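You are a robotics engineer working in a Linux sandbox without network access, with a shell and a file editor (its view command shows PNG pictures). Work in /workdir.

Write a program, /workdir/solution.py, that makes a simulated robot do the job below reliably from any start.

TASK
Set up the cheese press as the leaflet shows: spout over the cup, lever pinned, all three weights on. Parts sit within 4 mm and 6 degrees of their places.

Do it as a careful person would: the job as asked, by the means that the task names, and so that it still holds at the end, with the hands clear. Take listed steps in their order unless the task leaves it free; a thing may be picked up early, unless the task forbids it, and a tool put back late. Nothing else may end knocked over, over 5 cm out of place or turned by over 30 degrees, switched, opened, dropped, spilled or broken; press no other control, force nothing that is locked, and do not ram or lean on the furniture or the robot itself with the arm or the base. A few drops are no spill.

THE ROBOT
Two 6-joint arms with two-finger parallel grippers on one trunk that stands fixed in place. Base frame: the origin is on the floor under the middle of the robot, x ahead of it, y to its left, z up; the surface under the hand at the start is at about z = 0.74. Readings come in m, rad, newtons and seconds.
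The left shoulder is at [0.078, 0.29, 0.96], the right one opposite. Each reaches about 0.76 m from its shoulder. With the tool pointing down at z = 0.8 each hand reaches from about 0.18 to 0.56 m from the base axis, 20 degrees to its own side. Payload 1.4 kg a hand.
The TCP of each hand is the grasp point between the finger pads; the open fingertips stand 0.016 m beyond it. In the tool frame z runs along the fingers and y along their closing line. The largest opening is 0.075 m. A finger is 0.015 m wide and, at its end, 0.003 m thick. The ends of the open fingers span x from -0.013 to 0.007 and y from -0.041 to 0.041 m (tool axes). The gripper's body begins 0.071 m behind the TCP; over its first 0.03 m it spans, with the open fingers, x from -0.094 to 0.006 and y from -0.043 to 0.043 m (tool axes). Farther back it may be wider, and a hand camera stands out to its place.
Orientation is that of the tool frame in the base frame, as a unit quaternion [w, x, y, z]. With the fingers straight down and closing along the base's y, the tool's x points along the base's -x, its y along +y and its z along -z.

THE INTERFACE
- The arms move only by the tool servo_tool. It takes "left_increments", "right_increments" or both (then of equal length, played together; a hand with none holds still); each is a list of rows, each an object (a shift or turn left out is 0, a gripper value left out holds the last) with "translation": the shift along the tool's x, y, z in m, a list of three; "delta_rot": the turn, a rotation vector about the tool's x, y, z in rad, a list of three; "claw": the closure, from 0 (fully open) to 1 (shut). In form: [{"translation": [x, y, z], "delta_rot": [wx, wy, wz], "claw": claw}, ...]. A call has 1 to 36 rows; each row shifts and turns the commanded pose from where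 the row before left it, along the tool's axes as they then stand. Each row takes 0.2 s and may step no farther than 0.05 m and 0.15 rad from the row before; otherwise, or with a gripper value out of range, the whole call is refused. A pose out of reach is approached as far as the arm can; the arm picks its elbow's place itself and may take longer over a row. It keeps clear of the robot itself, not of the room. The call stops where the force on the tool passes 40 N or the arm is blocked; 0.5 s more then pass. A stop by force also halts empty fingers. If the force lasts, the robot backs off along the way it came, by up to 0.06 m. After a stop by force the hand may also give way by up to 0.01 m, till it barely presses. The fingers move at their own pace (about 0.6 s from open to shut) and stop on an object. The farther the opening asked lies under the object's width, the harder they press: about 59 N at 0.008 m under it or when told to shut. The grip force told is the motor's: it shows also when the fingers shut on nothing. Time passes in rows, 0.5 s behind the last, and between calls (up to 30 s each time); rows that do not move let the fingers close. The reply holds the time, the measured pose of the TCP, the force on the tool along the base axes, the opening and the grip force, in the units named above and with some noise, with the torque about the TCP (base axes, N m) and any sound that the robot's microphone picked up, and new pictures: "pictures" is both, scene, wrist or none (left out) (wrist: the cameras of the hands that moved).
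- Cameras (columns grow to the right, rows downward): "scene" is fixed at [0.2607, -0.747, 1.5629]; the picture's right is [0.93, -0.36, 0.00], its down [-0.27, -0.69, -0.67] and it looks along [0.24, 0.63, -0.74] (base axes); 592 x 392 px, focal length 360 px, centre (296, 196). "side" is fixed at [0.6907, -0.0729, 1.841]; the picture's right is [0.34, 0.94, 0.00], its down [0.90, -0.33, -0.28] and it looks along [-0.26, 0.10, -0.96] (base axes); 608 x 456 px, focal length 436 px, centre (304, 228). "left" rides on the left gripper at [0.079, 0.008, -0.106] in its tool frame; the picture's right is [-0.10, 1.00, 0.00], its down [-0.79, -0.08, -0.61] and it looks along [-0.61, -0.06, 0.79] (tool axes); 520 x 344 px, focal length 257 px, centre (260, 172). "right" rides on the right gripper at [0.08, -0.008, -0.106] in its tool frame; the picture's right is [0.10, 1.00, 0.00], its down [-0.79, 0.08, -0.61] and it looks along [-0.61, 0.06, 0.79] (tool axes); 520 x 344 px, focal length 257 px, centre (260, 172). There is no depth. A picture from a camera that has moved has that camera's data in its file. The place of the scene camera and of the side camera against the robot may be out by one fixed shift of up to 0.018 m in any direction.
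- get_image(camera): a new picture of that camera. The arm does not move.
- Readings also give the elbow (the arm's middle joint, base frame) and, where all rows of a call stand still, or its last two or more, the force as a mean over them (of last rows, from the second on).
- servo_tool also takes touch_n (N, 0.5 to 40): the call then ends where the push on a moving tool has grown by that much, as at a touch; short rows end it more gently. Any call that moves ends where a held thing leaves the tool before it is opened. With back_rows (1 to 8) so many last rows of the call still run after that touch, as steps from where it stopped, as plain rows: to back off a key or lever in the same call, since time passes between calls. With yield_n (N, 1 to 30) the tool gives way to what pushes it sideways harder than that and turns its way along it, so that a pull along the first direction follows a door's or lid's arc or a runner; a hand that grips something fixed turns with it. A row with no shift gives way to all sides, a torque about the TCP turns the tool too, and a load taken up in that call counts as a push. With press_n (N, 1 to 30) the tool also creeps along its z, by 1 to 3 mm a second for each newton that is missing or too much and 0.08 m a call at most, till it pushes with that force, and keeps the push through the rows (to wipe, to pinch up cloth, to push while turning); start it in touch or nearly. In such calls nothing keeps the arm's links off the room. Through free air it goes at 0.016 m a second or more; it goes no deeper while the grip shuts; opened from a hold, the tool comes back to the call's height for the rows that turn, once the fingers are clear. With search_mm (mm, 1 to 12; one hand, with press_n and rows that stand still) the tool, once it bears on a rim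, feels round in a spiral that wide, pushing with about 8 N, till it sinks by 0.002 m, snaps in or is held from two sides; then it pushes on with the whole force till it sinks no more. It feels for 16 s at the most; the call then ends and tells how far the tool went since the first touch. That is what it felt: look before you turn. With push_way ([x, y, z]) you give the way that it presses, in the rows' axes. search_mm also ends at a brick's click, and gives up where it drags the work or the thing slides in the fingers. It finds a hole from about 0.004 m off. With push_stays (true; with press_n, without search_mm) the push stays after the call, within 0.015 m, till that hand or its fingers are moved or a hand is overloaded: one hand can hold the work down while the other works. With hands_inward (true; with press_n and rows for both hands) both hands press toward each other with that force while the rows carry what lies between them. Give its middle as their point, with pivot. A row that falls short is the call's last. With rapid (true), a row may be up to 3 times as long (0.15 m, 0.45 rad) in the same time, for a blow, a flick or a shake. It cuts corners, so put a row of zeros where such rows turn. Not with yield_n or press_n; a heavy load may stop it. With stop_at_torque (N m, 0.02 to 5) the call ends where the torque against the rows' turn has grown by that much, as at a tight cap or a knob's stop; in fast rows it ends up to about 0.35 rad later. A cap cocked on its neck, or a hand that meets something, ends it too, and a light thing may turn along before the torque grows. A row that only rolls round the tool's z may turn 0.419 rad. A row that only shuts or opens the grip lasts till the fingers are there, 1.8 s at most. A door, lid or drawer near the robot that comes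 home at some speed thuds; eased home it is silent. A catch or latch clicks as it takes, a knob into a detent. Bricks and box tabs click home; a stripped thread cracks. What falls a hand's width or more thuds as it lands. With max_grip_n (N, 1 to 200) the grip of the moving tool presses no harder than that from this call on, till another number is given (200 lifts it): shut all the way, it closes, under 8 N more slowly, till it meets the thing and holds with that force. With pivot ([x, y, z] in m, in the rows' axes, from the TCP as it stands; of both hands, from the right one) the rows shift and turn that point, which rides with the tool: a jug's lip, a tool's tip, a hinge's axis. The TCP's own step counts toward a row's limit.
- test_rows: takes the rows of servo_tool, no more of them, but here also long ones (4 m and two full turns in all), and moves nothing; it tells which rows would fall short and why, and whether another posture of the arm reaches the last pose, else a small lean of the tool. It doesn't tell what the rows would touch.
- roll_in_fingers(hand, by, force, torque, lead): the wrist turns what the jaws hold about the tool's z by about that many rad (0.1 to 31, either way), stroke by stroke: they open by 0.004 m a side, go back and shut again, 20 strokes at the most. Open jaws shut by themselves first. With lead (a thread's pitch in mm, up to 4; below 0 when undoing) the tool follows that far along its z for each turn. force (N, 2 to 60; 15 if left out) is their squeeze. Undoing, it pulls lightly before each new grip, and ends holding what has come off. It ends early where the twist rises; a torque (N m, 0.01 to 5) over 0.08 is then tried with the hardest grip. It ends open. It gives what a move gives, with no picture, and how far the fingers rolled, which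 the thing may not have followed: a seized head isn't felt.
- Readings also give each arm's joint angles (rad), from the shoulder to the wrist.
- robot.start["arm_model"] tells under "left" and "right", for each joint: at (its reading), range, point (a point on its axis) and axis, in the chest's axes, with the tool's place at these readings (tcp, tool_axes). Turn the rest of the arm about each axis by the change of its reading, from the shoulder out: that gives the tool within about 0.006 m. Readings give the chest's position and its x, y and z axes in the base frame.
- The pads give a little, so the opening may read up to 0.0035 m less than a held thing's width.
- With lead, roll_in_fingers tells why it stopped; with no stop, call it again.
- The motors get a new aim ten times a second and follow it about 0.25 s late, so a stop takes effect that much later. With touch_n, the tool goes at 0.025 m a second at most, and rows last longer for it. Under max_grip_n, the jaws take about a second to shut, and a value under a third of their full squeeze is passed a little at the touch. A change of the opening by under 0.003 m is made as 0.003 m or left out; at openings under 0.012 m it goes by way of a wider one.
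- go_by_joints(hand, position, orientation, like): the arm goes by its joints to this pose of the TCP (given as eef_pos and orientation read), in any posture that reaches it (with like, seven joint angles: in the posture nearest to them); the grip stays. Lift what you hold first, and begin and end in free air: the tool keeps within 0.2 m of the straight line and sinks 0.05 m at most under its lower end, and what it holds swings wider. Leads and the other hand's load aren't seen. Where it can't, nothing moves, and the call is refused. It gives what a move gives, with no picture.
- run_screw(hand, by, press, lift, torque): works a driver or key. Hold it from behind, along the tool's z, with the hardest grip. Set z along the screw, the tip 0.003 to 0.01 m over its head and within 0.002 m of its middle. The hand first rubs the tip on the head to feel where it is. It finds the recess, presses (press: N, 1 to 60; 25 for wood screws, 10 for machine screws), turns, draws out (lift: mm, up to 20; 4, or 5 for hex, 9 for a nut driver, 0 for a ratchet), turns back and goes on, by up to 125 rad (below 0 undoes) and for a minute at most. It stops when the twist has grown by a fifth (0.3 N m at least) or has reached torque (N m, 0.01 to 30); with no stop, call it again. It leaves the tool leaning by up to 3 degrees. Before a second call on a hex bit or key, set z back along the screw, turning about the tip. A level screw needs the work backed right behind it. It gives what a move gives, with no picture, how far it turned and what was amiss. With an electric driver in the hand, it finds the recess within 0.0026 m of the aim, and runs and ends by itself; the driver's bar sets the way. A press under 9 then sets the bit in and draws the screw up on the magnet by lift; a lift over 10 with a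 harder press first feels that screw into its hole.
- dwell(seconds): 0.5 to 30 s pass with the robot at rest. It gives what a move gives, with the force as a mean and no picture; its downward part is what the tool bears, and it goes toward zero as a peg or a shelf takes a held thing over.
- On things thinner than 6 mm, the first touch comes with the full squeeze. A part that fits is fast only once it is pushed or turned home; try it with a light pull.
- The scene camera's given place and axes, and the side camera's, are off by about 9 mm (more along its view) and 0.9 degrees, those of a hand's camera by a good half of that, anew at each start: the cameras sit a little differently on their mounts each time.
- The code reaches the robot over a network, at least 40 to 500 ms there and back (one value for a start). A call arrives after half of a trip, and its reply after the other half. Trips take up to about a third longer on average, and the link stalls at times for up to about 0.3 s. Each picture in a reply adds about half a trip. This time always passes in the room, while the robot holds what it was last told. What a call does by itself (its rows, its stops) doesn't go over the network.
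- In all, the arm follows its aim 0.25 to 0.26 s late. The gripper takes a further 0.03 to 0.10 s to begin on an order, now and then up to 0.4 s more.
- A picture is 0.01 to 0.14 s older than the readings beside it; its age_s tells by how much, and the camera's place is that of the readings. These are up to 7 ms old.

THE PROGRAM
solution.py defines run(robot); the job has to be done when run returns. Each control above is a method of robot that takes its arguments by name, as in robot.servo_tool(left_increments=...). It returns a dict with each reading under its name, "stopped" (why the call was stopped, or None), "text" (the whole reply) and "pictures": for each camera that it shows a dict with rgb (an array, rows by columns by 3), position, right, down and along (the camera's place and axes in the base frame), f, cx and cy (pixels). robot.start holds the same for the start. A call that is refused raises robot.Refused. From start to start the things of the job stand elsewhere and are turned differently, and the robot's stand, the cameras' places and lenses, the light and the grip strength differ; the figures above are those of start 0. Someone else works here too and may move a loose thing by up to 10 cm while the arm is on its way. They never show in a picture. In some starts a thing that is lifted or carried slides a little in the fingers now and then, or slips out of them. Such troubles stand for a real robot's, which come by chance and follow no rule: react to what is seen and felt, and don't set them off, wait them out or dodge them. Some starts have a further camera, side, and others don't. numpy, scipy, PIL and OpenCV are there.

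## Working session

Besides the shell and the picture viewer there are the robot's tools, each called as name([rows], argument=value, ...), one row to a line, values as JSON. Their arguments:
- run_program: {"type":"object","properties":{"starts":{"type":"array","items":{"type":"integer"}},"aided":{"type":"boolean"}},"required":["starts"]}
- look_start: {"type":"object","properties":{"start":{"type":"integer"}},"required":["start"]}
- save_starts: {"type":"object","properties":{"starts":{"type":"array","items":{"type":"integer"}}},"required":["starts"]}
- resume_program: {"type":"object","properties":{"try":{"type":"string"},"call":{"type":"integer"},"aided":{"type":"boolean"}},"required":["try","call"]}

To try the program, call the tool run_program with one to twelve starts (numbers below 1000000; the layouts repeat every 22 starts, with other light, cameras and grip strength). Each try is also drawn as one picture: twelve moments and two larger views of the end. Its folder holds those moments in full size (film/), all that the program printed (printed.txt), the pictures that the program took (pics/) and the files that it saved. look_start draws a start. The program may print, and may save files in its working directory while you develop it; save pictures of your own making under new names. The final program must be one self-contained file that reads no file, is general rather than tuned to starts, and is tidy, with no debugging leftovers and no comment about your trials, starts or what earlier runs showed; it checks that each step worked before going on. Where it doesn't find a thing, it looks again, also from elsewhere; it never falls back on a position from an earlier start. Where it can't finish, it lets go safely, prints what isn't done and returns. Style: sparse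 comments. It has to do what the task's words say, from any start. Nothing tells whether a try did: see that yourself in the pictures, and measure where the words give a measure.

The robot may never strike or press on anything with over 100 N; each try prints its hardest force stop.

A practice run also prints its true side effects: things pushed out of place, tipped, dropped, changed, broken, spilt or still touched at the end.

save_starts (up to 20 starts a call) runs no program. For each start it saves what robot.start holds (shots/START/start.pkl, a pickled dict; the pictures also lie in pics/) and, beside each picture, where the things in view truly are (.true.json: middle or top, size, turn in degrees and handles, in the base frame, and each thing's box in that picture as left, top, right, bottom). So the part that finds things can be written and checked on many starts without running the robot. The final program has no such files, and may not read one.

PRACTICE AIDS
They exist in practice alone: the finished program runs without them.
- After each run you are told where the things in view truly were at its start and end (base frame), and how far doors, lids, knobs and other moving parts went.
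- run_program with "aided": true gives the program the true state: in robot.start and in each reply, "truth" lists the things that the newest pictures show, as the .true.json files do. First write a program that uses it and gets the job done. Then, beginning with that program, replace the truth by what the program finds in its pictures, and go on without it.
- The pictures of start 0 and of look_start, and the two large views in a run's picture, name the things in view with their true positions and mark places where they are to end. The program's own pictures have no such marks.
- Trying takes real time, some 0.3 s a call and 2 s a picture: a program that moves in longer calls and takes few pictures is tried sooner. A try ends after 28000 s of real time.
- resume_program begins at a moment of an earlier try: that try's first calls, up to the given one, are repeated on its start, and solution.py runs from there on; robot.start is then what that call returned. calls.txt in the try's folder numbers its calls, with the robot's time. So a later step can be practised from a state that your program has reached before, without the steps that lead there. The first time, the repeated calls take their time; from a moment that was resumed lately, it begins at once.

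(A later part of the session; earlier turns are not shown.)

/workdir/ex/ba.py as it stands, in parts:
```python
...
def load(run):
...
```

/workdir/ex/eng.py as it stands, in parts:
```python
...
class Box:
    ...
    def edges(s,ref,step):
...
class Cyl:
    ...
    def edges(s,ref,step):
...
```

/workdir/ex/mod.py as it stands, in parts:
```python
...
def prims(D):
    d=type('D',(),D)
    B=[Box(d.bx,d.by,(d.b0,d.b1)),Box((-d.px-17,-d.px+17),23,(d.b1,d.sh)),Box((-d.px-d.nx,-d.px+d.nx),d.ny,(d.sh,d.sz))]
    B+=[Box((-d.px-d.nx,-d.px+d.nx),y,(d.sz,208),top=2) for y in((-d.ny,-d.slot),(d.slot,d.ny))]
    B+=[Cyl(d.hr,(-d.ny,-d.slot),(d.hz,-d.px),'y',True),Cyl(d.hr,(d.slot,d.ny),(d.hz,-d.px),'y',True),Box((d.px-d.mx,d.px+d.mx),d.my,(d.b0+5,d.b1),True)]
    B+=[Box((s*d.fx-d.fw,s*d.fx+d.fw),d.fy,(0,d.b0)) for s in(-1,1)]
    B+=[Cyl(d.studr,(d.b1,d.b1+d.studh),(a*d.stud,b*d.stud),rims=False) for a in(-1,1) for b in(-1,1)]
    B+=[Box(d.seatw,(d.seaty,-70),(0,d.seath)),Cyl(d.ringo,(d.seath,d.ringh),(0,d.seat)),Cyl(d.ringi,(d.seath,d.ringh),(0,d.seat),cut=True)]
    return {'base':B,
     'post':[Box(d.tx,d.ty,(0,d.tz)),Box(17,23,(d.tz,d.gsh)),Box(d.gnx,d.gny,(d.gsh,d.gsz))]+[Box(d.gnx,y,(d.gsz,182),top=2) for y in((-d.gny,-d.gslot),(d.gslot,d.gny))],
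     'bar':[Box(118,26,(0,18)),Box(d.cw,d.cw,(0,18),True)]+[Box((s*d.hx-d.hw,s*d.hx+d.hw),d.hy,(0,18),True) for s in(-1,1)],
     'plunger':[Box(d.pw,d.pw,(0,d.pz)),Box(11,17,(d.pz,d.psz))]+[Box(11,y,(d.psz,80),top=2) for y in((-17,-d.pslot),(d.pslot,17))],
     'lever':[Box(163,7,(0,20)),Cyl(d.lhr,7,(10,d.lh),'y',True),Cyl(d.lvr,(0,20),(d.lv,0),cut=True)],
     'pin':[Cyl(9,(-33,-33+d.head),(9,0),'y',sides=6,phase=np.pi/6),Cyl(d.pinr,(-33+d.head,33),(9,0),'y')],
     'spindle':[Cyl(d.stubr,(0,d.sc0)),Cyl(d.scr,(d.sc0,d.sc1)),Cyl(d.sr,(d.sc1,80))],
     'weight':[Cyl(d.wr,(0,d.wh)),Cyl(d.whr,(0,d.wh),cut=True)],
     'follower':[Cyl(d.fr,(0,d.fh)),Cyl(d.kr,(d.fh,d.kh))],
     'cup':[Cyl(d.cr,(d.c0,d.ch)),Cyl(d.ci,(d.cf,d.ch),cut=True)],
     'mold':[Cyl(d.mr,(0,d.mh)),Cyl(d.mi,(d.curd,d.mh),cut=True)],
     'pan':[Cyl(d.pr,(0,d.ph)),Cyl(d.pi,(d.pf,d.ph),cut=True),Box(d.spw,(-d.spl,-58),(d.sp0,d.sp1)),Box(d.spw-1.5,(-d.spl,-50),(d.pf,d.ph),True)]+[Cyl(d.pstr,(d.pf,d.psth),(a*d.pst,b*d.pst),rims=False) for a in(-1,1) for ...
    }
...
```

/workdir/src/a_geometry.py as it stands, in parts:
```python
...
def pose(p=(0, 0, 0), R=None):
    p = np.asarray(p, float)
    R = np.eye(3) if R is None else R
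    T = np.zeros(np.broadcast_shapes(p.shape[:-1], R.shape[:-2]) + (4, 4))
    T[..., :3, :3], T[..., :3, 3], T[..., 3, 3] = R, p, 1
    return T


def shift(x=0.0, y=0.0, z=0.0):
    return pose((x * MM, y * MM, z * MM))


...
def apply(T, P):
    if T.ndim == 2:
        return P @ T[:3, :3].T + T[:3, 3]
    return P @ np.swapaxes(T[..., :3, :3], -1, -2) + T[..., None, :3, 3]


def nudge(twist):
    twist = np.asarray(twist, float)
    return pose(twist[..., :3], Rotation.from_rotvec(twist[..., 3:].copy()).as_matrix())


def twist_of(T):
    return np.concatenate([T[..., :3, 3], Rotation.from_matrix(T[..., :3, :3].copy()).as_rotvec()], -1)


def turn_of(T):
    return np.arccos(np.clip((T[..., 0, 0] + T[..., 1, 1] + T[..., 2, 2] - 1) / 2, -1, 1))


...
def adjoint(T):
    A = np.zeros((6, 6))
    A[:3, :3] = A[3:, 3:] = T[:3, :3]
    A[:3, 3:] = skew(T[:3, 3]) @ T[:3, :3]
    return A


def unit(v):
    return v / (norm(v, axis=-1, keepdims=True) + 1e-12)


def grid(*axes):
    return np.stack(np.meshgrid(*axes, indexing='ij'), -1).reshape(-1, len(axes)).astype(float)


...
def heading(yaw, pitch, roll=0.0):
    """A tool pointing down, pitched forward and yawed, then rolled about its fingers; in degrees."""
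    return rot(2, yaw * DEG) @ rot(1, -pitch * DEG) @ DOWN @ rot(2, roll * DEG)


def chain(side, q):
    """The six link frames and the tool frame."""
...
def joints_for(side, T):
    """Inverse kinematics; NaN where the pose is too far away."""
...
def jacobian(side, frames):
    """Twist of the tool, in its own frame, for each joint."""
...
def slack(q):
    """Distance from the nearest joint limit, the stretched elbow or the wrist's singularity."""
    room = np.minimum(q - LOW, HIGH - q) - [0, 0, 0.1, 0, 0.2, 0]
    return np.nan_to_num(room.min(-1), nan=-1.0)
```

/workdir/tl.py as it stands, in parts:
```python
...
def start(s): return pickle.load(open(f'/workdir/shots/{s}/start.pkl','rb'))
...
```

```bash
cd /workdir; cat > src/b_shapes.py <<'E'

# ------------------------------------------------------------ shapes, in mm

GREEN, PALE, RED, BRASS, BLACK, WHITE, BLUE, DARK, HIDDEN = range(9)
STEP = 2.5 * MM
ALONG_Y = rot(0, -HALF)


def stations(a, b):
    n = max(2, int(norm(b - a) / STEP))
    return a + np.outer((np.arange(n) + 0.5) / n, b - a)


def edge_rows(P, *vectors):
    """Edge samples: point, tangent and the normals of the two faces that meet there."""
    return np.stack(np.broadcast_arrays(P, *vectors), 1)


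class Solid:
    cuts = ()

    def minus(self, *cuts):
        self.cuts = cuts
        for cut in cuts:
            self.rows = np.r_[self.rows, cut.rows]
            cut.open_to(self.corners)
        return self

    def distance(self, P):
        return np.maximum.reduce([self.depth(P)] + [-cut.depth(P) for cut in self.cuts])

    def outline(self, eye):
        return []


class Block(Solid):
    """The convex hull of some corners."""

    def __init__(self, corners, tint=None):
        self.corners, self.tint = np.asarray(corners, float) * MM, tint
        planes = ConvexHull(self.corners).equations
        planes = planes[np.unique(planes.round(6) + 0.0, axis=0, return_index=True)[1]]
        self.normals, self.offsets = planes[:, :3], planes[:, 3]
        on, rows = np.abs(self.corners @ self.normals.T + self.offsets) < 1e-6, []
        for a, b in itertools.combinations(range(len(planes)), 2):
            ends = self.corners[on[:, a] & on[:, b]]
            if len(ends) > 1:
                rows.append(edge_rows(stations(ends[0], ends[-1]), unit(ends[-1] - ends[0]), *self.normals[[a, b]]))
        self.rows = np.concatenate(rows)

    def open_to(self, corners):
        self.offsets = self.offsets - ((corners @ self.normals.T + self.offsets).max(0) < 1e-6)

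    def depth(self, P):
        return (self.normals @ P.T + self.offsets[:, None]).max(0)

    def span(self, P, D, grow):
        rate = self.normals @ D.T
        rate[np.abs(rate) < 1e-9] = 1e-9
        t = (grow - self.offsets[:, None] - self.normals @ P.T) / rate
        return np.where(rate < 0, t, -9).max(0), np.where(rate > 0, t, 9).min(0)


class Round(Solid):
    """A convex solid of revolution with the profile [(radius, height), ...]."""

    def __init__(self, profile, tint=None, at=EYE):
        self.profile, self.tint, self.at, self.back = np.array(profile, float) * MM, tint, at, inv(at)
        run = unit(np.diff(self.profile, axis=0))
        self.normals = np.r_[[[0, -1]], np.c_[run[:, 1], -run[:, 0]], [[0, 1]]]
        self.offsets = -(self.normals * np.r_[self.profile[:1], self.profile]).sum(1)
        widest, rows = self.profile[:, 0].max(), []
        self.corners = apply(at, grid((-widest, widest), (-widest, widest), self.profile[[0, -1], 1]))
        for (r, z), below, above in zip(self.profile, self.normals, self.normals[1:]):
            out = rot(2, np.linspace(0, 2 * math.pi, max(14, int(6.3 * r / STEP)), endpoint=False))[:, :3, 0]
            rows.append(edge_rows(r * out + z * UP, np.cross(UP, out),
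                                  below[0] * out + below[1] * UP, above[0] * out + above[1] * UP))
        self.rows = self.placed(np.concatenate(rows))

    def placed(self, rows):
        rows = rows @ self.at[:3, :3].T
        rows[:, 0] += self.at[:3, 3]
        return rows

    def open_to(self, corners):
        z = apply(self.back, corners)[:, 2]
        self.offsets[0] -= z.min() > self.offsets[0] - 1e-6
        self.offsets[-1] -= z.max() < 1e-6 - self.offsets[-1]

    def depth(self, P):
        Q = apply(self.back, P)
        return (self.normals @ [np.hypot(Q[:, 0], Q[:, 1]), Q[:, 2]] + self.offsets[:, None]).max(0)

    def span(self, P, D, grow):
        Q, D = apply(self.back, P), D @ self.at[:3, :3]
        radius = (self.profile[:, 0].max() if self.tint is None else self.profile[:, 0].min()) + grow
        a = (D[:, :2] ** 2).sum(1) + 1e-12
        b = (Q[:, :2] * D[:, :2]).sum(1)
        square = b * b - a * ((Q[:, :2] ** 2).sum(1) - radius ** 2)
        root = np.sqrt(np.maximum(square, 0))
        rise = np.where(np.abs(D[:, 2]) < 1e-9, 1e-9, D[:, 2])
        u, v = (self.offsets[0] - grow - Q[:, 2]) / rise, (grow - self.offsets[-1] - Q[:, 2]) / rise
        return (np.where(square > 0, np.maximum((-b - root) / a, np.minimum(u, v)), 9),
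                np.minimum((root - b) / a, np.maximum(u, v)))

    def outline(self, eye):
        e = apply(self.back, eye)
        for (r0, z0), (r1, z1), (nr, nz) in zip(self.profile, self.profile[1:], self.normals[1:]):
            cos = (nr * r0 + nz * (z0 - e[2])) / (nr * math.hypot(e[0], e[1]) + 1e-9)
            if abs(cos) < 1 and z1 - z0 > 2.5 * MM:
                for angle in math.atan2(e[1], e[0]) + np.array([-1, 1]) * math.acos(cos):
                    out = np.array([math.cos(angle), math.sin(angle), 0])
                    a, b, n = r0 * out + z0 * UP, r1 * out + z1 * UP, nr * out + nz * UP
                    yield self.placed(edge_rows(stations(a, b), unit(b - a), n, n))


def extent(v):
    return (-v, v) if np.isscalar(v) else v


def box(x, y, z, tint=None, bevel=0.0):
    x, y, z = extent(x), extent(y), extent(z)
    if not bevel:
        return Block(grid(x, y, z), tint)
    top = grid((x[0] + bevel, x[1] - bevel), (y[0] + bevel, y[1] - bevel), z[1:])
    return Block(np.r_[grid(x, y, (z[0], z[1] - bevel)), top], tint)


def rod(radius, z, tint=None, at=EYE, bevel=(0, 0)):
    (z0, z1), (b0, b1) = extent(z), bevel
    sides = [(radius, z0 + b0), (radius, z1 - b1)]
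    return Round([(radius - b0, z0)] * bool(b0) + sides + [(radius - b1, z1)] * bool(b1), tint, at)


class Shape:
    """A union of solids, with its edges and with points in and around it."""

    def __init__(self, *solids):
        self.solids = solids
        corners = np.concatenate([s.corners for s in solids])
        self.low, self.high = corners.min(0), corners.max(0)
        self.middle, self.radius = (self.low + self.high) / 2, norm(self.high - self.low) / 2
        self.find_edges()
        P = np.random.default_rng(0).uniform(self.low - 8 * MM, self.high + 8 * MM, (30000, 3))
        d = self.distance(P)
        self.centre = P[d < 0].mean(0)
        self.skin = P[(d < -0.3 * MM) & (d > -3 * MM)][:600]
        self.tints = np.array([s.tint for s in solids])[np.argmin([s.distance(self.skin) for s in solids], 0)]
        self.halo = P[(d > 4.5 * MM) & (d < 8 * MM)][:300]
        P = np.r_[self.edges[self.convex, 0], self.skin]
        self.probes = P[np.unique(np.round(P / max(5 * MM, self.radius / 14)), axis=0, return_index=True)[1]]

    def distance(self, P):
        return np.minimum.reduce([s.distance(P) for s in self.solids])

    def find_edges(self):
        E = np.concatenate([s.rows for s in self.solids])
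        E = E[np.sort(np.unique(np.round(E[:, 0] / 2e-4 + 0.123), axis=0, return_index=True)[1])]
        signs = grid((-1, 1), (-1, 1))
        around = E[:, :1] + 5e-5 * signs @ np.linalg.pinv(E[:, 2:]).transpose(0, 2, 1)
        inside = (self.distance(around.reshape(-1, 3)) < 0).reshape(-1, 4)
        convex, concave = inside.sum(1) == 1, inside.sum(1) == 3
        E[:, 2:] *= np.where(convex[:, None], -signs[inside.argmax(1)], signs[inside.argmin(1)])[:, :, None]
        self.edges, self.convex = E[convex | concave], convex[convex | concave]
        self.sharp = (self.edges[:, 2] * self.edges[:, 3]).sum(1) < 0.5

    def hides(self, P, eye, grow=-0.2 * MM):
        """Whether the shape stands between each point and the eye."""
        length = norm(eye - P, axis=1)
        D = (eye - P) / length[:, None]
        hidden = np.zeros(len(P), bool)
        for solid in self.solids:
            enter, leave = solid.span(P, D, grow)
            enter, leave = np.maximum(enter, 1.0 * MM), np.minimum(leave, length)
            hit = leave > enter
            for cut in solid.cuts if hit.any() else ():
                a, b = cut.span(P, D, 0.2 * MM)
                hit &= (a > enter) | (b < leave)
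            hidden |= hit
        return hidden

    def features(self, eye):
        """Edge samples that face the eye: rows, how much each counts, and which are on the outline."""
        facing = (self.edges[:, 2:] * unit(eye - self.edges[:, :1])).sum(2)
        rim = self.convex & (facing[:, 0] * facing[:, 1] < 0)
        use = rim | self.sharp & (facing.min(1) > 0.12)
        weight = np.where(rim, 1.0, np.where(self.convex, 0.6, 0.25))
        rows = np.concatenate([self.edges[use]] + [r for s in self.solids for r in s.outline(eye)])
        more = len(rows) - use.sum()
        return rows, np.r_[weight[use], np.ones(more)], np.r_[rim[use], np.ones(more, bool)]


def fork(x, floor, top, tint, hole=None):
    prongs = [box((x - 11, x + 11), y, (floor, top), tint, bevel=2) for y in ((-17, -7.5), (7.5, 17))]
    return [p.minus(rod(4.4, y, at=shift(x, 0, hole) @ ALONG_Y)) if hole else p
            for p, y in zip(prongs, ((-17, -7.5), (7.5, 17)))]


def studs(offset, radius, z, tint):
    return [rod(radius, z, tint, shift(x, y), (0, 1.5)) for x, y in grid((-offset, offset), (-offset, offset))]


def make_shapes():
    hexagon = [(10.3 * math.sin(a), y, 10.3 * math.cos(a)) for a in np.arange(6) * 60 * DEG for y in (-33, -8.7)]
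    return {
        'base': Shape(
            box(135, 80, (18, 47.6), PALE).minus(box((78.25, 101.75), 17.7, (24, 47.6))),
            box((-107, -73), 23, (47.6, 139.7), PALE), box((-101, -79), 17, (139.7, 166), PALE),
            *fork(-90, 166, 208, PALE, hole=187), *studs(46.2, 4, (47.6, 54.6), BRASS),
            box((-129.5, -94.5), 85, (0, 18), RED), box((94.5, 129.5), 85, (0, 18), RED),
            box(36, (-148, -70), (0, 5.5), RED),
            rod(31.5, (5.5, 9.7), BRASS, shift(0, -113)).minus(rod(27.3, (5.5, 9.7), at=shift(0, -113)))),
        'cup': Shape(Round([(25, 0), (27, 33.7)], BLUE).minus(Round([(23.3, 5), (25, 33.7)]))),
        'pan': Shape(
            rod(60.3, (0, 19.1), WHITE).minus(rod(58, (2.9, 19.1))),
            box(10, (-100.3, -59), (2, 11), WHITE).minus(box(8.5, (-100.3, -59), (3.5, 11))),
            *studs(34.2, 3, (2.9, 9), WHITE)),
        'mold': Shape(rod(44.3, (0, 58.8), WHITE).minus(rod(41.3, (35.4, 58.8)))),
        'follower': Shape(rod(38.1, (0, 11.8), RED), rod(15.9, (11.8, 33.2), RED)),
        'post': Shape(box(11, 17, (0, 23), PALE), box(17, 23, (23, 114.5), PALE),
                      box(11, 17, (114.5, 146.4), PALE), *fork(0, 146.4, 182, PALE)),
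        'bar': Shape(box(118, 26, (0, 18), PALE).minus(
            box(10.7, 10.7, (0, 18)), box((-101.8, -78.2), 17.9, (0, 18)), box((78.2, 101.8), 17.9, (0, 18)))),
        'plunger': Shape(box(10, 10, (0, 44), RED), box(11, 17, (44, 53.7), RED), *fork(0, 53.7, 80, RED)),
        'lever': Shape(box(163, 7, (0, 20), RED).minus(
            rod(4.4, 7, at=shift(-146, 0, 10) @ ALONG_Y), rod(4.5, (0, 20), at=shift(145)))),
        'pin': Shape(Block(hexagon, BRASS), rod(3.8, (-8.7, 33), BRASS, ALONG_Y, (0, 1.5))),
        'spindle': Shape(rod(3.8, (0, 19), BRASS), rod(20, (19, 22), BRASS), rod(4.3, (22, 80), BRASS, bevel=(0, 1.5))),
        'weight': Shape(rod(26, (0, 15), BLACK, bevel=(1, 1)).minus(rod(6, (0, 15)))),
        'rack': Shape(box(95, 30, (0, 24), DARK)),
    }


SHAPES = make_shapes()

E
cat > build.py <<'E'
"""build.py [final | NAME]: concatenates src/*.py (+ dev/hooks.py + dev/NAME.py) into solution.py"""
import sys,glob
def source(): return ''.join(open(f).read() for f in sorted(glob.glob('/workdir/src/*.py')))
if __name__=='__main__':
    s=source()
    if sys.argv[1]!='final':
        s+='\n\n'+open('/workdir/dev/hooks.py').read()
        for n in sys.argv[1:]:
            if '=' in n: s+='\n'+n+'\n'
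            elif n!='dev': s+='\n\n'+open(f'/workdir/dev/{n}.py').read()
    compile(s,'solution.py','exec')
    open('/workdir/solution.py','w').write(s.rstrip()+'\n')
    print(len(s.splitlines()),'lines')
E
cat > S.py <<'E'
import sys,types,glob
for _f in sorted(glob.glob('/workdir/src/*.py')): exec(compile(open(_f).read(),_f,'exec'))
np.set_printoptions(precision=2,suppress=True,linewidth=170)
E
mkdir -p dev; time python -c "
from S import *
for k,s in SHAPES.items(): print(k,len(s.edges),s.convex.sum(),len(s.skin),len(s.halo),len(s.probes),s.centre*1e3)
"
```

```text
base 2934 2217 600 300 565 [-9.59 -2.65 36.41]
cup 252 194 600 300 353 [ 0.53  0.04 10.62]
pan 918 684 600 300 422 [-0.28 -3.87  4.28]
mold 430 326 600 300 619 [ 0.07 -0.24 20.18]
follower 272 232 600 300 485 [ 0.05  0.08 10.  ]
post 704 604 600 300 479 [ 0.13  0.11 78.38]
bar 816 732 600 300 427 [0.71 0.33 9.1 ]
plunger 380 332 600 300 359 [ 0.01 -0.01 40.94]
lever 628 628 600 300 246 [ 0.69 -0.01 10.03]
pin 144 130 600 300 151 [ -0.22 -13.74   0.07]
spindle 170 142 600 300 153 [-0.12  0.09 32.67]
weight 286 286 600 300 310 [0.3  0.18 7.57]
rack 436 436 600 300 441 [ 0.81  0.11 12.12]
real	0m0.712s
user	0m0.987s
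sys	0m0.088s
```

```bash
cd /workdir; python - <<'E'
from S import *
import pickle
for s in (0,5,14):
    L=pickle.load(open(f'runs/005_start{s}/log.pkl','rb'))
    for h,side in (('right',1),('left',-1)):
        A=[];B=[];C=[]
        for t,r in L[1:]:
            if h in r['pictures']:
                p=r['pictures'][h];U,_,V=np.linalg.svd(np.c_[p['right'],p['down'],p['along']]);Tc=pose(p['position'],U@V)
                q=np.delete(r[h+'_joint angles'],2);T=chain(side,q)[6]
                o=r[h+'_orientation'];Te=pose(r[h+'_eef_pos'],Rotation.from_quat(o[1:]+o[:1]).as_matrix())
                A.append(twist_of(inv(T)@Tc));B.append(twist_of(inv(Te)@Tc));C.append(Te[:3,3]-T[:3,3])
        A,B,C=map(np.array,(A,B,C))
        print(s,h,'fk',A.mean(0)*1e3,A.std(0)*1e3,'\n   eef',B.mean(0)*1e3,B.std(0)*1e3,'pos-fk',C.mean(0)*1e3,C.std(0)*1e3)
E
```

```text
0 right fk [  78.93   -7.34 -106.11 -534.17 -484.27 1415.22] [0.26 0.37 0.25 0.87 0.97 0.78] 
   eef [  78.98   -7.31 -106.15 -533.78 -484.5  1415.29] [0.23 0.28 0.17 1.09 0.81 0.57] pos-fk [0.04 0.08 0.  ] [0.27 0.26 0.31]
0 left fk [  79.48    8.17 -106.61 -497.36 -547.33 1602.28] [0.25 0.21 0.2  1.19 1.17 0.77] 
   eef [  79.51    8.1  -106.56 -497.01 -547.41 1602.2 ] [0.21 0.19 0.16 0.92 1.12 0.64] pos-fk [0.05 0.08 0.08] [0.22 0.27 0.31]
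5 right fk [  79.33   -8.31 -106.34 -534.58 -484.54 1414.47] [0.33 0.21 0.18 0.74 0.84 0.85] 
   eef [  79.33   -8.35 -106.32 -534.4  -484.57 1414.27] [0.25 0.16 0.16 0.88 0.73 0.8 ] pos-fk [-0.02  0.04  0.04] [0.17 0.27 0.22]
5 left fk [  79.19    7.72 -106.39 -497.65 -547.46 1601.78] [0.19 0.23 0.2  0.86 0.97 0.89] 
   eef [  79.15    7.74 -106.39 -497.96 -547.69 1601.52] [0.14 0.24 0.17 0.91 1.09 0.81] pos-fk [-0.13 -0.01 -0.06] [0.24 0.29 0.27]
14 right fk [  78.93   -8.24 -106.16 -535.8  -483.44 1415.66] [0.34 0.29 0.27 1.03 1.54 0.75] 
   eef [  78.9    -8.28 -106.09 -535.82 -483.53 1415.5 ] [0.29 0.23 0.21 1.01 1.21 0.7 ] pos-fk [-0.06  0.    0.04] [0.28 0.27 0.31]
14 left fk [  79.12    7.93 -106.45 -497.41 -545.86 1602.39] [0.24 0.26 0.25 0.98 1.29 0.68] 
   eef [  79.14    7.93 -106.39 -497.42 -545.74 1602.45] [0.21 0.26 0.17 1.26 1.08 0.76] pos-fk [ 0.01 -0.01  0.07] [0.21 0.24 0.35]
```

```bash
cd /workdir; cat > src/c_world.py <<'E'

# ----------------------------- one Kalman filter over both arms and all things

def spread(mm, degrees):
    return np.diag(np.r_[np.broadcast_to(mm, 3) * MM, np.broadcast_to(degrees, 3) * DEG] ** 2)


class Frame:
    """A pose that rides on a parent frame; six states hold its error."""

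    def __init__(self, world, local, cov, parent=None):
        self.world, self.local, self.parent = world, local, parent
        self.slot = world.reserve(cov)
        world.frames.append(self)

    @property
    def pose(self):
        return self.parent.pose @ self.local if self.parent else self.local

    def sway(self):
        """Twist of this frame for each state of the filter."""
        J = adjoint(inv(self.local)) @ self.parent.sway() if self.parent else np.zeros((6, len(self.world.cov)))
        J[:, self.slot] += np.eye(6)
        return J

    def sway_against(self, other):
        return self.sway() - adjoint(inv(self.pose) @ other.pose) @ other.sway() if other else self.sway()

    def doubt(self, other=None):
        J = self.sway_against(other)
        return J @ self.world.cov @ J.T

    def correct(self, step):
        self.local = self.local @ nudge(step[self.slot])

    def remap(self, J):
        F = np.eye(J.shape[1])
        F[self.slot] = J
        self.world.cov = F @ self.world.cov @ F.T

    def loosen(self, cov, axes=None):
        """Allows for a motion, given along the axes of another pose."""
        if axes is not None:
            A = adjoint(inv(self.pose) @ axes)
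            cov = A @ cov @ A.T
        self.world.cov[self.slot, self.slot] += cov

    def attach(self, parent):
        self.remap(self.sway_against(parent))
        self.local, self.parent = inv(parent.pose) @ self.pose if parent else self.pose, parent

    def reset(self, local, cov, parent=None):
        self.world.cov[self.slot] = self.world.cov[:, self.slot] = 0
        self.world.cov[self.slot, self.slot] = cov
        self.local, self.parent = local, parent


class Thing(Frame):
    def __init__(self, world, name, kind):
        super().__init__(world, EYE, spread(1, 1))
        self.name, self.kind, self.shape = name, kind, SHAPES[kind]
        self.known = self.fitted = False

    @property
    def middle(self):
        return apply(self.pose, self.shape.middle)

    def upright_axes(self):
        return pose(self.middle)


LINK_MASSES = [(1, (0, 0, 0.13), 1.3), (2, (0.12, 0, 0.055), 1.0), (3, (0.02, 0, -0.05), 0.85), (6, (-0.04, 0, -0.1), 0.6)]
PLAYING, PLAY = [0, 4], np.array([0.14, 0.09]) * DEG
DRIFT = spread(0.6, 0.12)


class Arm(Frame):
    """The true tool frame: joint offsets, a shifted foot, backlash, sag and a drifting rest."""

    def __init__(self, world, name, start):
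        super().__init__(world, EYE, DRIFT)
        self.name, self.side = name, 1 if name == 'right' else -1
        self.errors = np.r_[np.zeros(9), PLAY, np.zeros(3)]
        self.error_slot = world.reserve(np.diag(np.r_[
            np.array([0.6, 0.6, 1, 3, 2.5, 3]) * DEG, [9 * MM] * 3, PLAY / 2, 1.5e-3, 2e-3, 5e-3] ** 2))
        self.play, self.held, self.q = np.zeros(2), None, None
        self.read(start)
        self.aim, self.opening, self.bias = self.q.copy(), self.width, np.zeros(6)
        picture = start['pictures'][name]
        axes = Rotation.from_matrix(np.c_[picture['right'], picture['down'], picture['along']]).as_matrix()
        mount = inv(chain(self.side, self.q)[6]) @ pose(picture['position'], axes)
        self.camera = Frame(world, mount, spread((4, 5, 7), 0.4), self)

    def read(self, reply, passed=()):
        q = np.delete(reply[self.name + '_joint angles'], 2)
        frames = chain(self.side, q)
        w, x, y, z = reply[self.name + '_orientation']
        told = pose(reply[self.name + '_eef_pos'], Rotation.from_quat([x, y, z, w]).as_matrix())
        trust = np.array([3.5] * 3 + [0.7] * 3)
        J = jacobian(self.side, frames) * trust[:, None]
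        q = q + np.linalg.solve(J.T @ J + np.eye(6), J.T @ (trust * twist_of(inv(frames[6]) @ told)))
        if self.q is not None:
            self.travel([np.where(np.abs(p - q) > 0.012, p, np.nan) for p in passed] + [q])
        self.q, self.width = q, reply[self.name + '_width']
        self.force = np.array(reply[self.name + '_contact_force'])
        self.refresh()

    def travel(self, path):
        last, length = self.q, 0.0
        for q in path:
            q = np.where(np.isnan(q), last, q)
            self.play = np.clip(self.play - (q - last)[PLAYING] / PLAY, -1, 1)
            last, length = q, length + norm(q - last)
        keep = math.exp(-length / 1.5)
        self.local = nudge(keep * twist_of(self.local))
        self.world.cov[self.slot] *= keep
        self.world.cov[:, self.slot] *= keep
        self.loosen((1 - keep ** 2) * DRIFT + spread(0.12, 0.03))

    def torques(self, frames, own=True):
        """Gravity's torque on the three joints that bear it."""
        masses = LINK_MASSES * own + [(6, (0, 0, 0), MASS[self.held.kind] if self.held else 0)]
        return np.stack([sum(9.81 * mass * np.cross(frames[j][..., :3, 1], UP)[..., None, :] @ (
            frames[link][..., :3, :] @ np.r_[at, 1] - frames[j][..., :3, 3])[..., None]
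            for link, at, mass in masses if link >= j)[..., 0, 0] for j in (1, 2, 3)], -1)

    def offsets(self, q):
        """True joint angles less their readings, and how they depend on the error states."""
        G = np.zeros((6, 14))
        G[:, :6] = np.eye(6)
        G[PLAYING, [9, 10]] = self.play
        G[[1, 2, 3], [11, 12, 13]] = self.torques(chain(self.side, q))
        return G @ self.errors, G

    def refresh(self):
        self.offset, self.gains = self.offsets(self.q)
        self.links = self.frames(self.q)
        self.tool = self.links[6] @ self.local

    def frames(self, q):
        return [pose(self.errors[6:9]) @ T for T in chain(self.side, q + self.offset)]

    def solve(self, T):
        """Joint readings at which the tool truly stands at T."""
        return joints_for(self.side, pose(-self.errors[6:9]) @ T @ inv(self.local)) - self.offset

    @property
    def pose(self):
        return self.tool

    def sway(self):
        J = super().sway()
        J[:, self.error_slot] = jacobian(self.side, self.links) @ self.gains
        J[:3, self.error_slot.start + 6:self.error_slot.start + 9] = self.tool[:3, :3].T
        return J

    def correct(self, step):
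        super().correct(step)
        self.errors = self.errors + step[self.error_slot]
        self.refresh()


MASS = {'cup': 0.04, 'pan': 0.08, 'mold': 0.15, 'follower': 0.05, 'post': 0.12, 'bar': 0.06, 'plunger': 0.03,
        'lever': 0.06, 'pin': 0.03, 'spindle': 0.04, 'weight': 0.2}
NAMES = ['base', 'rack', 'cup', 'pan', 'mold', 'follower', 'post', 'bar', 'plunger', 'lever', 'pin', 'spindle',
         'weight 1', 'weight 2', 'weight 3']


class World:
    def __init__(self, start):
        self.cov, self.frames = np.zeros((0, 0)), []
        self.left, self.right = self.arms = [Arm(self, name, start) for name in ('left', 'right')]
        self.things = {name: Thing(self, name, name.split()[0]) for name in NAMES}
        self.base = self.things['base']
        self.random = np.random.default_rng(0)

    def reserve(self, cov):
        n = len(self.cov)
        self.cov = np.pad(self.cov, (0, len(cov)))
        self.cov[n:, n:] = cov
        return slice(n, len(self.cov))

    def known(self):
        return [thing for thing in self.things.values() if thing.known]

    def other(self, arm):
        return self.left if arm is self.right else self.right

    def learn(self, J, information, gradient):
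        """Takes in a measurement of the twist J @ state."""
        across = self.cov @ J.T
        gain = across @ np.linalg.inv(np.eye(len(J)) + information @ J @ across)
        step = gain @ gradient
        self.cov = self.cov - gain @ information @ across.T
        self.cov = (self.cov + self.cov.T) / 2
        for frame in self.frames:
            frame.correct(step)

    def assume(self, frame, other, T, cov):
        """Takes in that the frame stands at the pose T, as nearly as cov says in its own axes."""
        information = np.linalg.inv(cov)
        self.learn(frame.sway_against(other), information, information @ twist_of(inv(frame.pose) @ T))

E
cat > dev/hooks.py <<'E'
import pickle as _pickle, time as _time


class Tap:
    def __init__(s, robot):
        s.robot, s.start, s.Refused, s.n = robot, robot.start, robot.Refused, 0
        s.f = open('log.pkl', 'wb')
        _pickle.dump(('start', {}, robot.start), s.f)

    def __getattr__(s, name):
        def call(**k):
            r = getattr(s.robot, name)(**k)
            s.n += 1
            _pickle.dump((name, k, r), s.f); s.f.flush()
            return r
        return call
E
cat > dev/survey0.py <<'E'
def run(robot):
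    robot = Tap(robot)
    w = World(robot.start)
    def go(arm, T, **k):
        q = joints_for(arm.side, T)
        if slack(q) < 0.02: print('no', arm.name, T[:3, 3]); return
        a, b = chain(arm.side, arm.aim)[6], T
        n = int(max(norm(a[:3, 3] - b[:3, 3]) / 0.03, np.abs(q - arm.aim).max() / 0.1, turn_of(inv(a) @ b) / 0.11)) + 1
        Ts = chain(arm.side, np.linspace(arm.aim, q, n + 1))[6]
        rows = [{'translation': t[:3].tolist(), 'delta_rot': t[3:].tolist()} for t in twist_of(inv(Ts[:-1]) @ Ts[1:])] + [{}]
        r = robot.servo_tool(**{arm.name + '_increments': rows}, **k)
        arm.read(r); arm.aim = q
        if r['stopped'] or any('reach' in x for x in r): print('stop', r['stopped'], T[:3, 3]); arm.aim = arm.q.copy()
    def view(arm, x, y, z, yaw, pitch, roll=0, pic=True):
        s = arm.side
        go(arm, pose((x, -s * y, z)) @ heading(s * yaw, pitch, s * roll), **({'pictures': 'wrist'} if pic else {}))
    for arm in w.arms: view(arm, 0.32, 0.42, 1.01, 0, 0, pic=False)
    for arm in w.arms:
        o = 0.06 * -arm.side
        for v in VIEWS: view(arm, *v)
        view(arm, 0.32, 0.42, 1.01, 0, 0, pic=False)
VIEWS = []
E
python - <<'E'
from S import *
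# candidate survey views: camera looks with its free half at a target
def cam(side):
    return pose((.079,-.008*side,-.106),Rotation.from_rotvec([-0.53472,-0.48451,1.41516] if side==1 else [-0.49759,-0.54694,1.60225]).as_matrix())
def foot(side,x,y,z,yaw,pitch,roll=0):
    T=pose((x,-side*y,z))@heading(side*yaw,pitch,side*roll);q=joints_for(side,T);C=T@cam(side)
    out=[]
    for u,v in((260,10),(260,90),(260,170),(10,90),(510,90)):
        d=C[:3,:3]@[(u-260)/257,(v-172)/257,1];out.append((C[:3,3]+d*(0.75-C[2,3])/d[2])[:2])
    print((x,y,z,yaw,pitch,roll),'slack %.2f'%slack(q),'cam',C[:3,3],*out)
for v in [(0.45,0.06,1.03,25,20),(0.44,0.0,1.02,35,5,-50),(0.50,0.12,1.0,55,35),(0.42,0.05,1.0,-10,30,20),(0.52,0.05,1.02,30,30,60),(0.47,-0.02,1.0,10,45,-40),
  (0.36,0.12,1.0,0,-12),(0.36,0.34,1.01,0,-10),(0.34,0.52,1.0,0,-10),(0.48,0.52,1.0,0,15),(0.52,0.32,1.01,0,20),(0.52,0.42,1.0,60,25),(0.5,0.25,1.0,-70,15),(0.6,0.22,1.0,30,35),(0.58,0.45,1.0,-10,35)]: foot(1,*v)
E
```

```text
(0.45, 0.06, 1.03, 25, 20, 0) slack 0.11 cam [ 0.35 -0.11  1.1 ] [ 0.5  -0.04] [0.62 0.03] [0.83 0.15] [ 0.85 -0.35] [0.4  0.37]
(0.44, 0.0, 1.02, 35, 5, -50) slack -1.00 cam [ 0.43 -0.08  1.12] [ 0.46 -0.03] [0.46 0.07] [0.46 0.23] [0.86 0.09] [0.11 0.06]
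(0.5, 0.12, 1.0, 55, 35, 0) slack 0.59 cam [ 0.43 -0.23  1.04] [ 0.57 -0.02] [0.66 0.12] [0.91 0.55] [ 1.13 -0.1 ] [0.27 0.31]
(0.42, 0.05, 1.0, -10, 30, 20) slack 0.46 cam [ 0.31 -0.01  1.05] [ 0.52 -0.06] [ 0.65 -0.11] [ 0.97 -0.25] [ 0.46 -0.43] [0.92 0.35]
(0.52, 0.05, 1.02, 30, 30, 60) slack 0.44 cam [ 0.41 -0.04  1.09] [0.62 0.04] [ 0.74 -0.  ] [ 0.97 -0.09] [ 0.53 -0.26] [1.41 0.84]
(0.47, -0.02, 1.0, 10, 45, -40) slack 0.83 cam [ 0.37 -0.06  1.04] [0.68 0.03] [0.82 0.17] [1.21 0.57] [15.32 -1.94] [0.43 0.22]
(0.36, 0.12, 1.0, 0, -12, 0) slack -0.23 cam [ 0.3  -0.13  1.12] [ 0.26 -0.12] [ 0.36 -0.12] [ 0.48 -0.1 ] [ 0.39 -0.45] [0.32 0.24]
(0.36, 0.34, 1.01, 0, -10, 0) slack -0.14 cam [ 0.3  -0.35  1.13] [ 0.27 -0.34] [ 0.37 -0.34] [ 0.5  -0.32] [ 0.4  -0.68] [0.33 0.03]
(0.34, 0.52, 1.0, 0, -10, 0) slack -0.18 cam [ 0.28 -0.53  1.12] [ 0.25 -0.52] [ 0.35 -0.52] [ 0.47 -0.5 ] [ 0.38 -0.86] [ 0.31 -0.16]
(0.48, 0.52, 1.0, 0, 15, 0) slack -1.00 cam [ 0.38 -0.53  1.08] [ 0.5  -0.52] [ 0.61 -0.51] [ 0.8 -0.5] [ 0.65 -0.9 ] [ 0.57 -0.15]
(0.52, 0.32, 1.01, 0, 20, 0) slack 0.22 cam [ 0.41 -0.33  1.08] [ 0.57 -0.32] [ 0.69 -0.31] [ 0.93 -0.29] [ 0.74 -0.73] [0.64 0.07]
(0.52, 0.42, 1.0, 60, 25, 0) slack -1.00 cam [ 0.47 -0.52  1.06] [ 0.56 -0.36] [ 0.61 -0.25] [0.73 0.01] [ 1.01 -0.41] [ 0.25 -0.1 ]
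(0.5, 0.25, 1.0, -70, 15, 0) slack -0.13 cam [ 0.46 -0.16  1.08] [ 0.5  -0.27] [ 0.55 -0.37] [ 0.63 -0.55] [ 0.2  -0.54] [ 0.88 -0.21]
(0.6, 0.22, 1.0, 30, 35, 0) slack 0.31 cam [ 0.5  -0.29  1.04] [ 0.71 -0.16] [ 0.85 -0.07] [1.25 0.21] [ 1.18 -0.47] [0.57 0.27]
(0.58, 0.45, 1.0, -10, 35, 0) slack 0.47 cam [ 0.46 -0.44  1.04] [ 0.7  -0.48] [ 0.87 -0.49] [ 1.36 -0.54] [ 0.86 -1.01] [ 0.87 -0.06]
```

```bash
cd /workdir; python - <<'E'
from S import *
V=[(0.42,0.10,1.02,25,15,0),(0.38,0.0,1.0,35,18,-50),(0.50,0.12,1.0,60,32,0),(0.40,0.05,1.0,-10,25,20),(0.48,0.05,1.02,30,28,65),(0.42,-0.02,1.0,10,40,-35),(0.36,0.1,1.08,30,25,0),
(0.25,0.10,1.0,10,4,0),(0.27,0.33,1.0,0,4,0),(0.26,0.52,1.0,0,4,0),(0.42,0.50,1.0,-15,12,0),(0.40,0.42,1.0,65,16,0),(0.48,0.30,1.0,0,13,0),(0.42,0.18,1.0,-65,16,0),(0.56,0.24,1.0,25,28,0)]
for v in V:
    x,y,z,yaw,pitch,roll=v
    q=joints_for(1,pose((x,-y,z))@heading(yaw,pitch,roll));print(v,slack(q).round(2),q)
s=open('dev/survey0.py').read().replace('VIEWS = []','VIEWS = '+repr(V));open('dev/survey0.py','w').write(s)
E
python build.py survey0
```

```text
(0.42, 0.1, 1.02, 25, 15, 0) 0.17 [0.51 0.52 0.99 1.37 1.59 0.07]
(0.38, 0.0, 1.0, 35, 18, -50) 0.32 [ 0.84  0.52  1.1   1.22  1.64 -0.65]
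(0.5, 0.12, 1.0, 60, 32, 0) 0.46 [ 0.32  0.55  1.08  1.08  1.21 -0.65]
(0.4, 0.05, 1.0, -10, 25, 20) 0.37 [0.67 0.38 1.3  1.16 1.89 1.14]
(0.48, 0.05, 1.02, 30, 28, 65) 0.5 [0.45 0.5  1.12 1.04 1.53 1.07]
(0.42, -0.02, 1.0, 10, 40, -35) 0.71 [ 0.87  0.47  1.27  0.83  2.   -0.04]
(0.36, 0.1, 1.08, 30, 25, 0) 0.25 [0.59 0.17 1.24 1.29 1.6  0.06]
(0.25, 0.1, 1.0, 10, 4, 0) 0.18 [0.75 0.1  1.63 1.35 1.61 0.57]
(0.27, 0.33, 1.0, 0, 4, 0) 0.19 [-0.12 -0.12  1.85  1.34  1.56 -0.12]
(0.26, 0.52, 1.0, 0, 4, 0) 0.17 [-0.76  0.17  1.55  1.37  1.52 -0.76]
(0.42, 0.5, 1.0, -15, 12, 0) 0.17 [-0.5   0.56  1.01  1.37  1.52 -0.24]
(0.4, 0.42, 1.0, 65, 16, 0) 0.08 [-0.35  0.34  1.32  1.45  1.29 -1.48]
(0.48, 0.3, 1.0, 0, 13, 0) 0.18 [ 0.    0.58  0.98  1.36  1.57 -0.  ]
(0.42, 0.18, 1.0, -65, 16, 0) 0.05 [0.33 0.42 1.21 1.48 1.85 1.46]
(0.56, 0.24, 1.0, 25, 28, 0) 0.37 [ 0.09  0.71  0.81  1.16  1.41 -0.31]
640 lines
```

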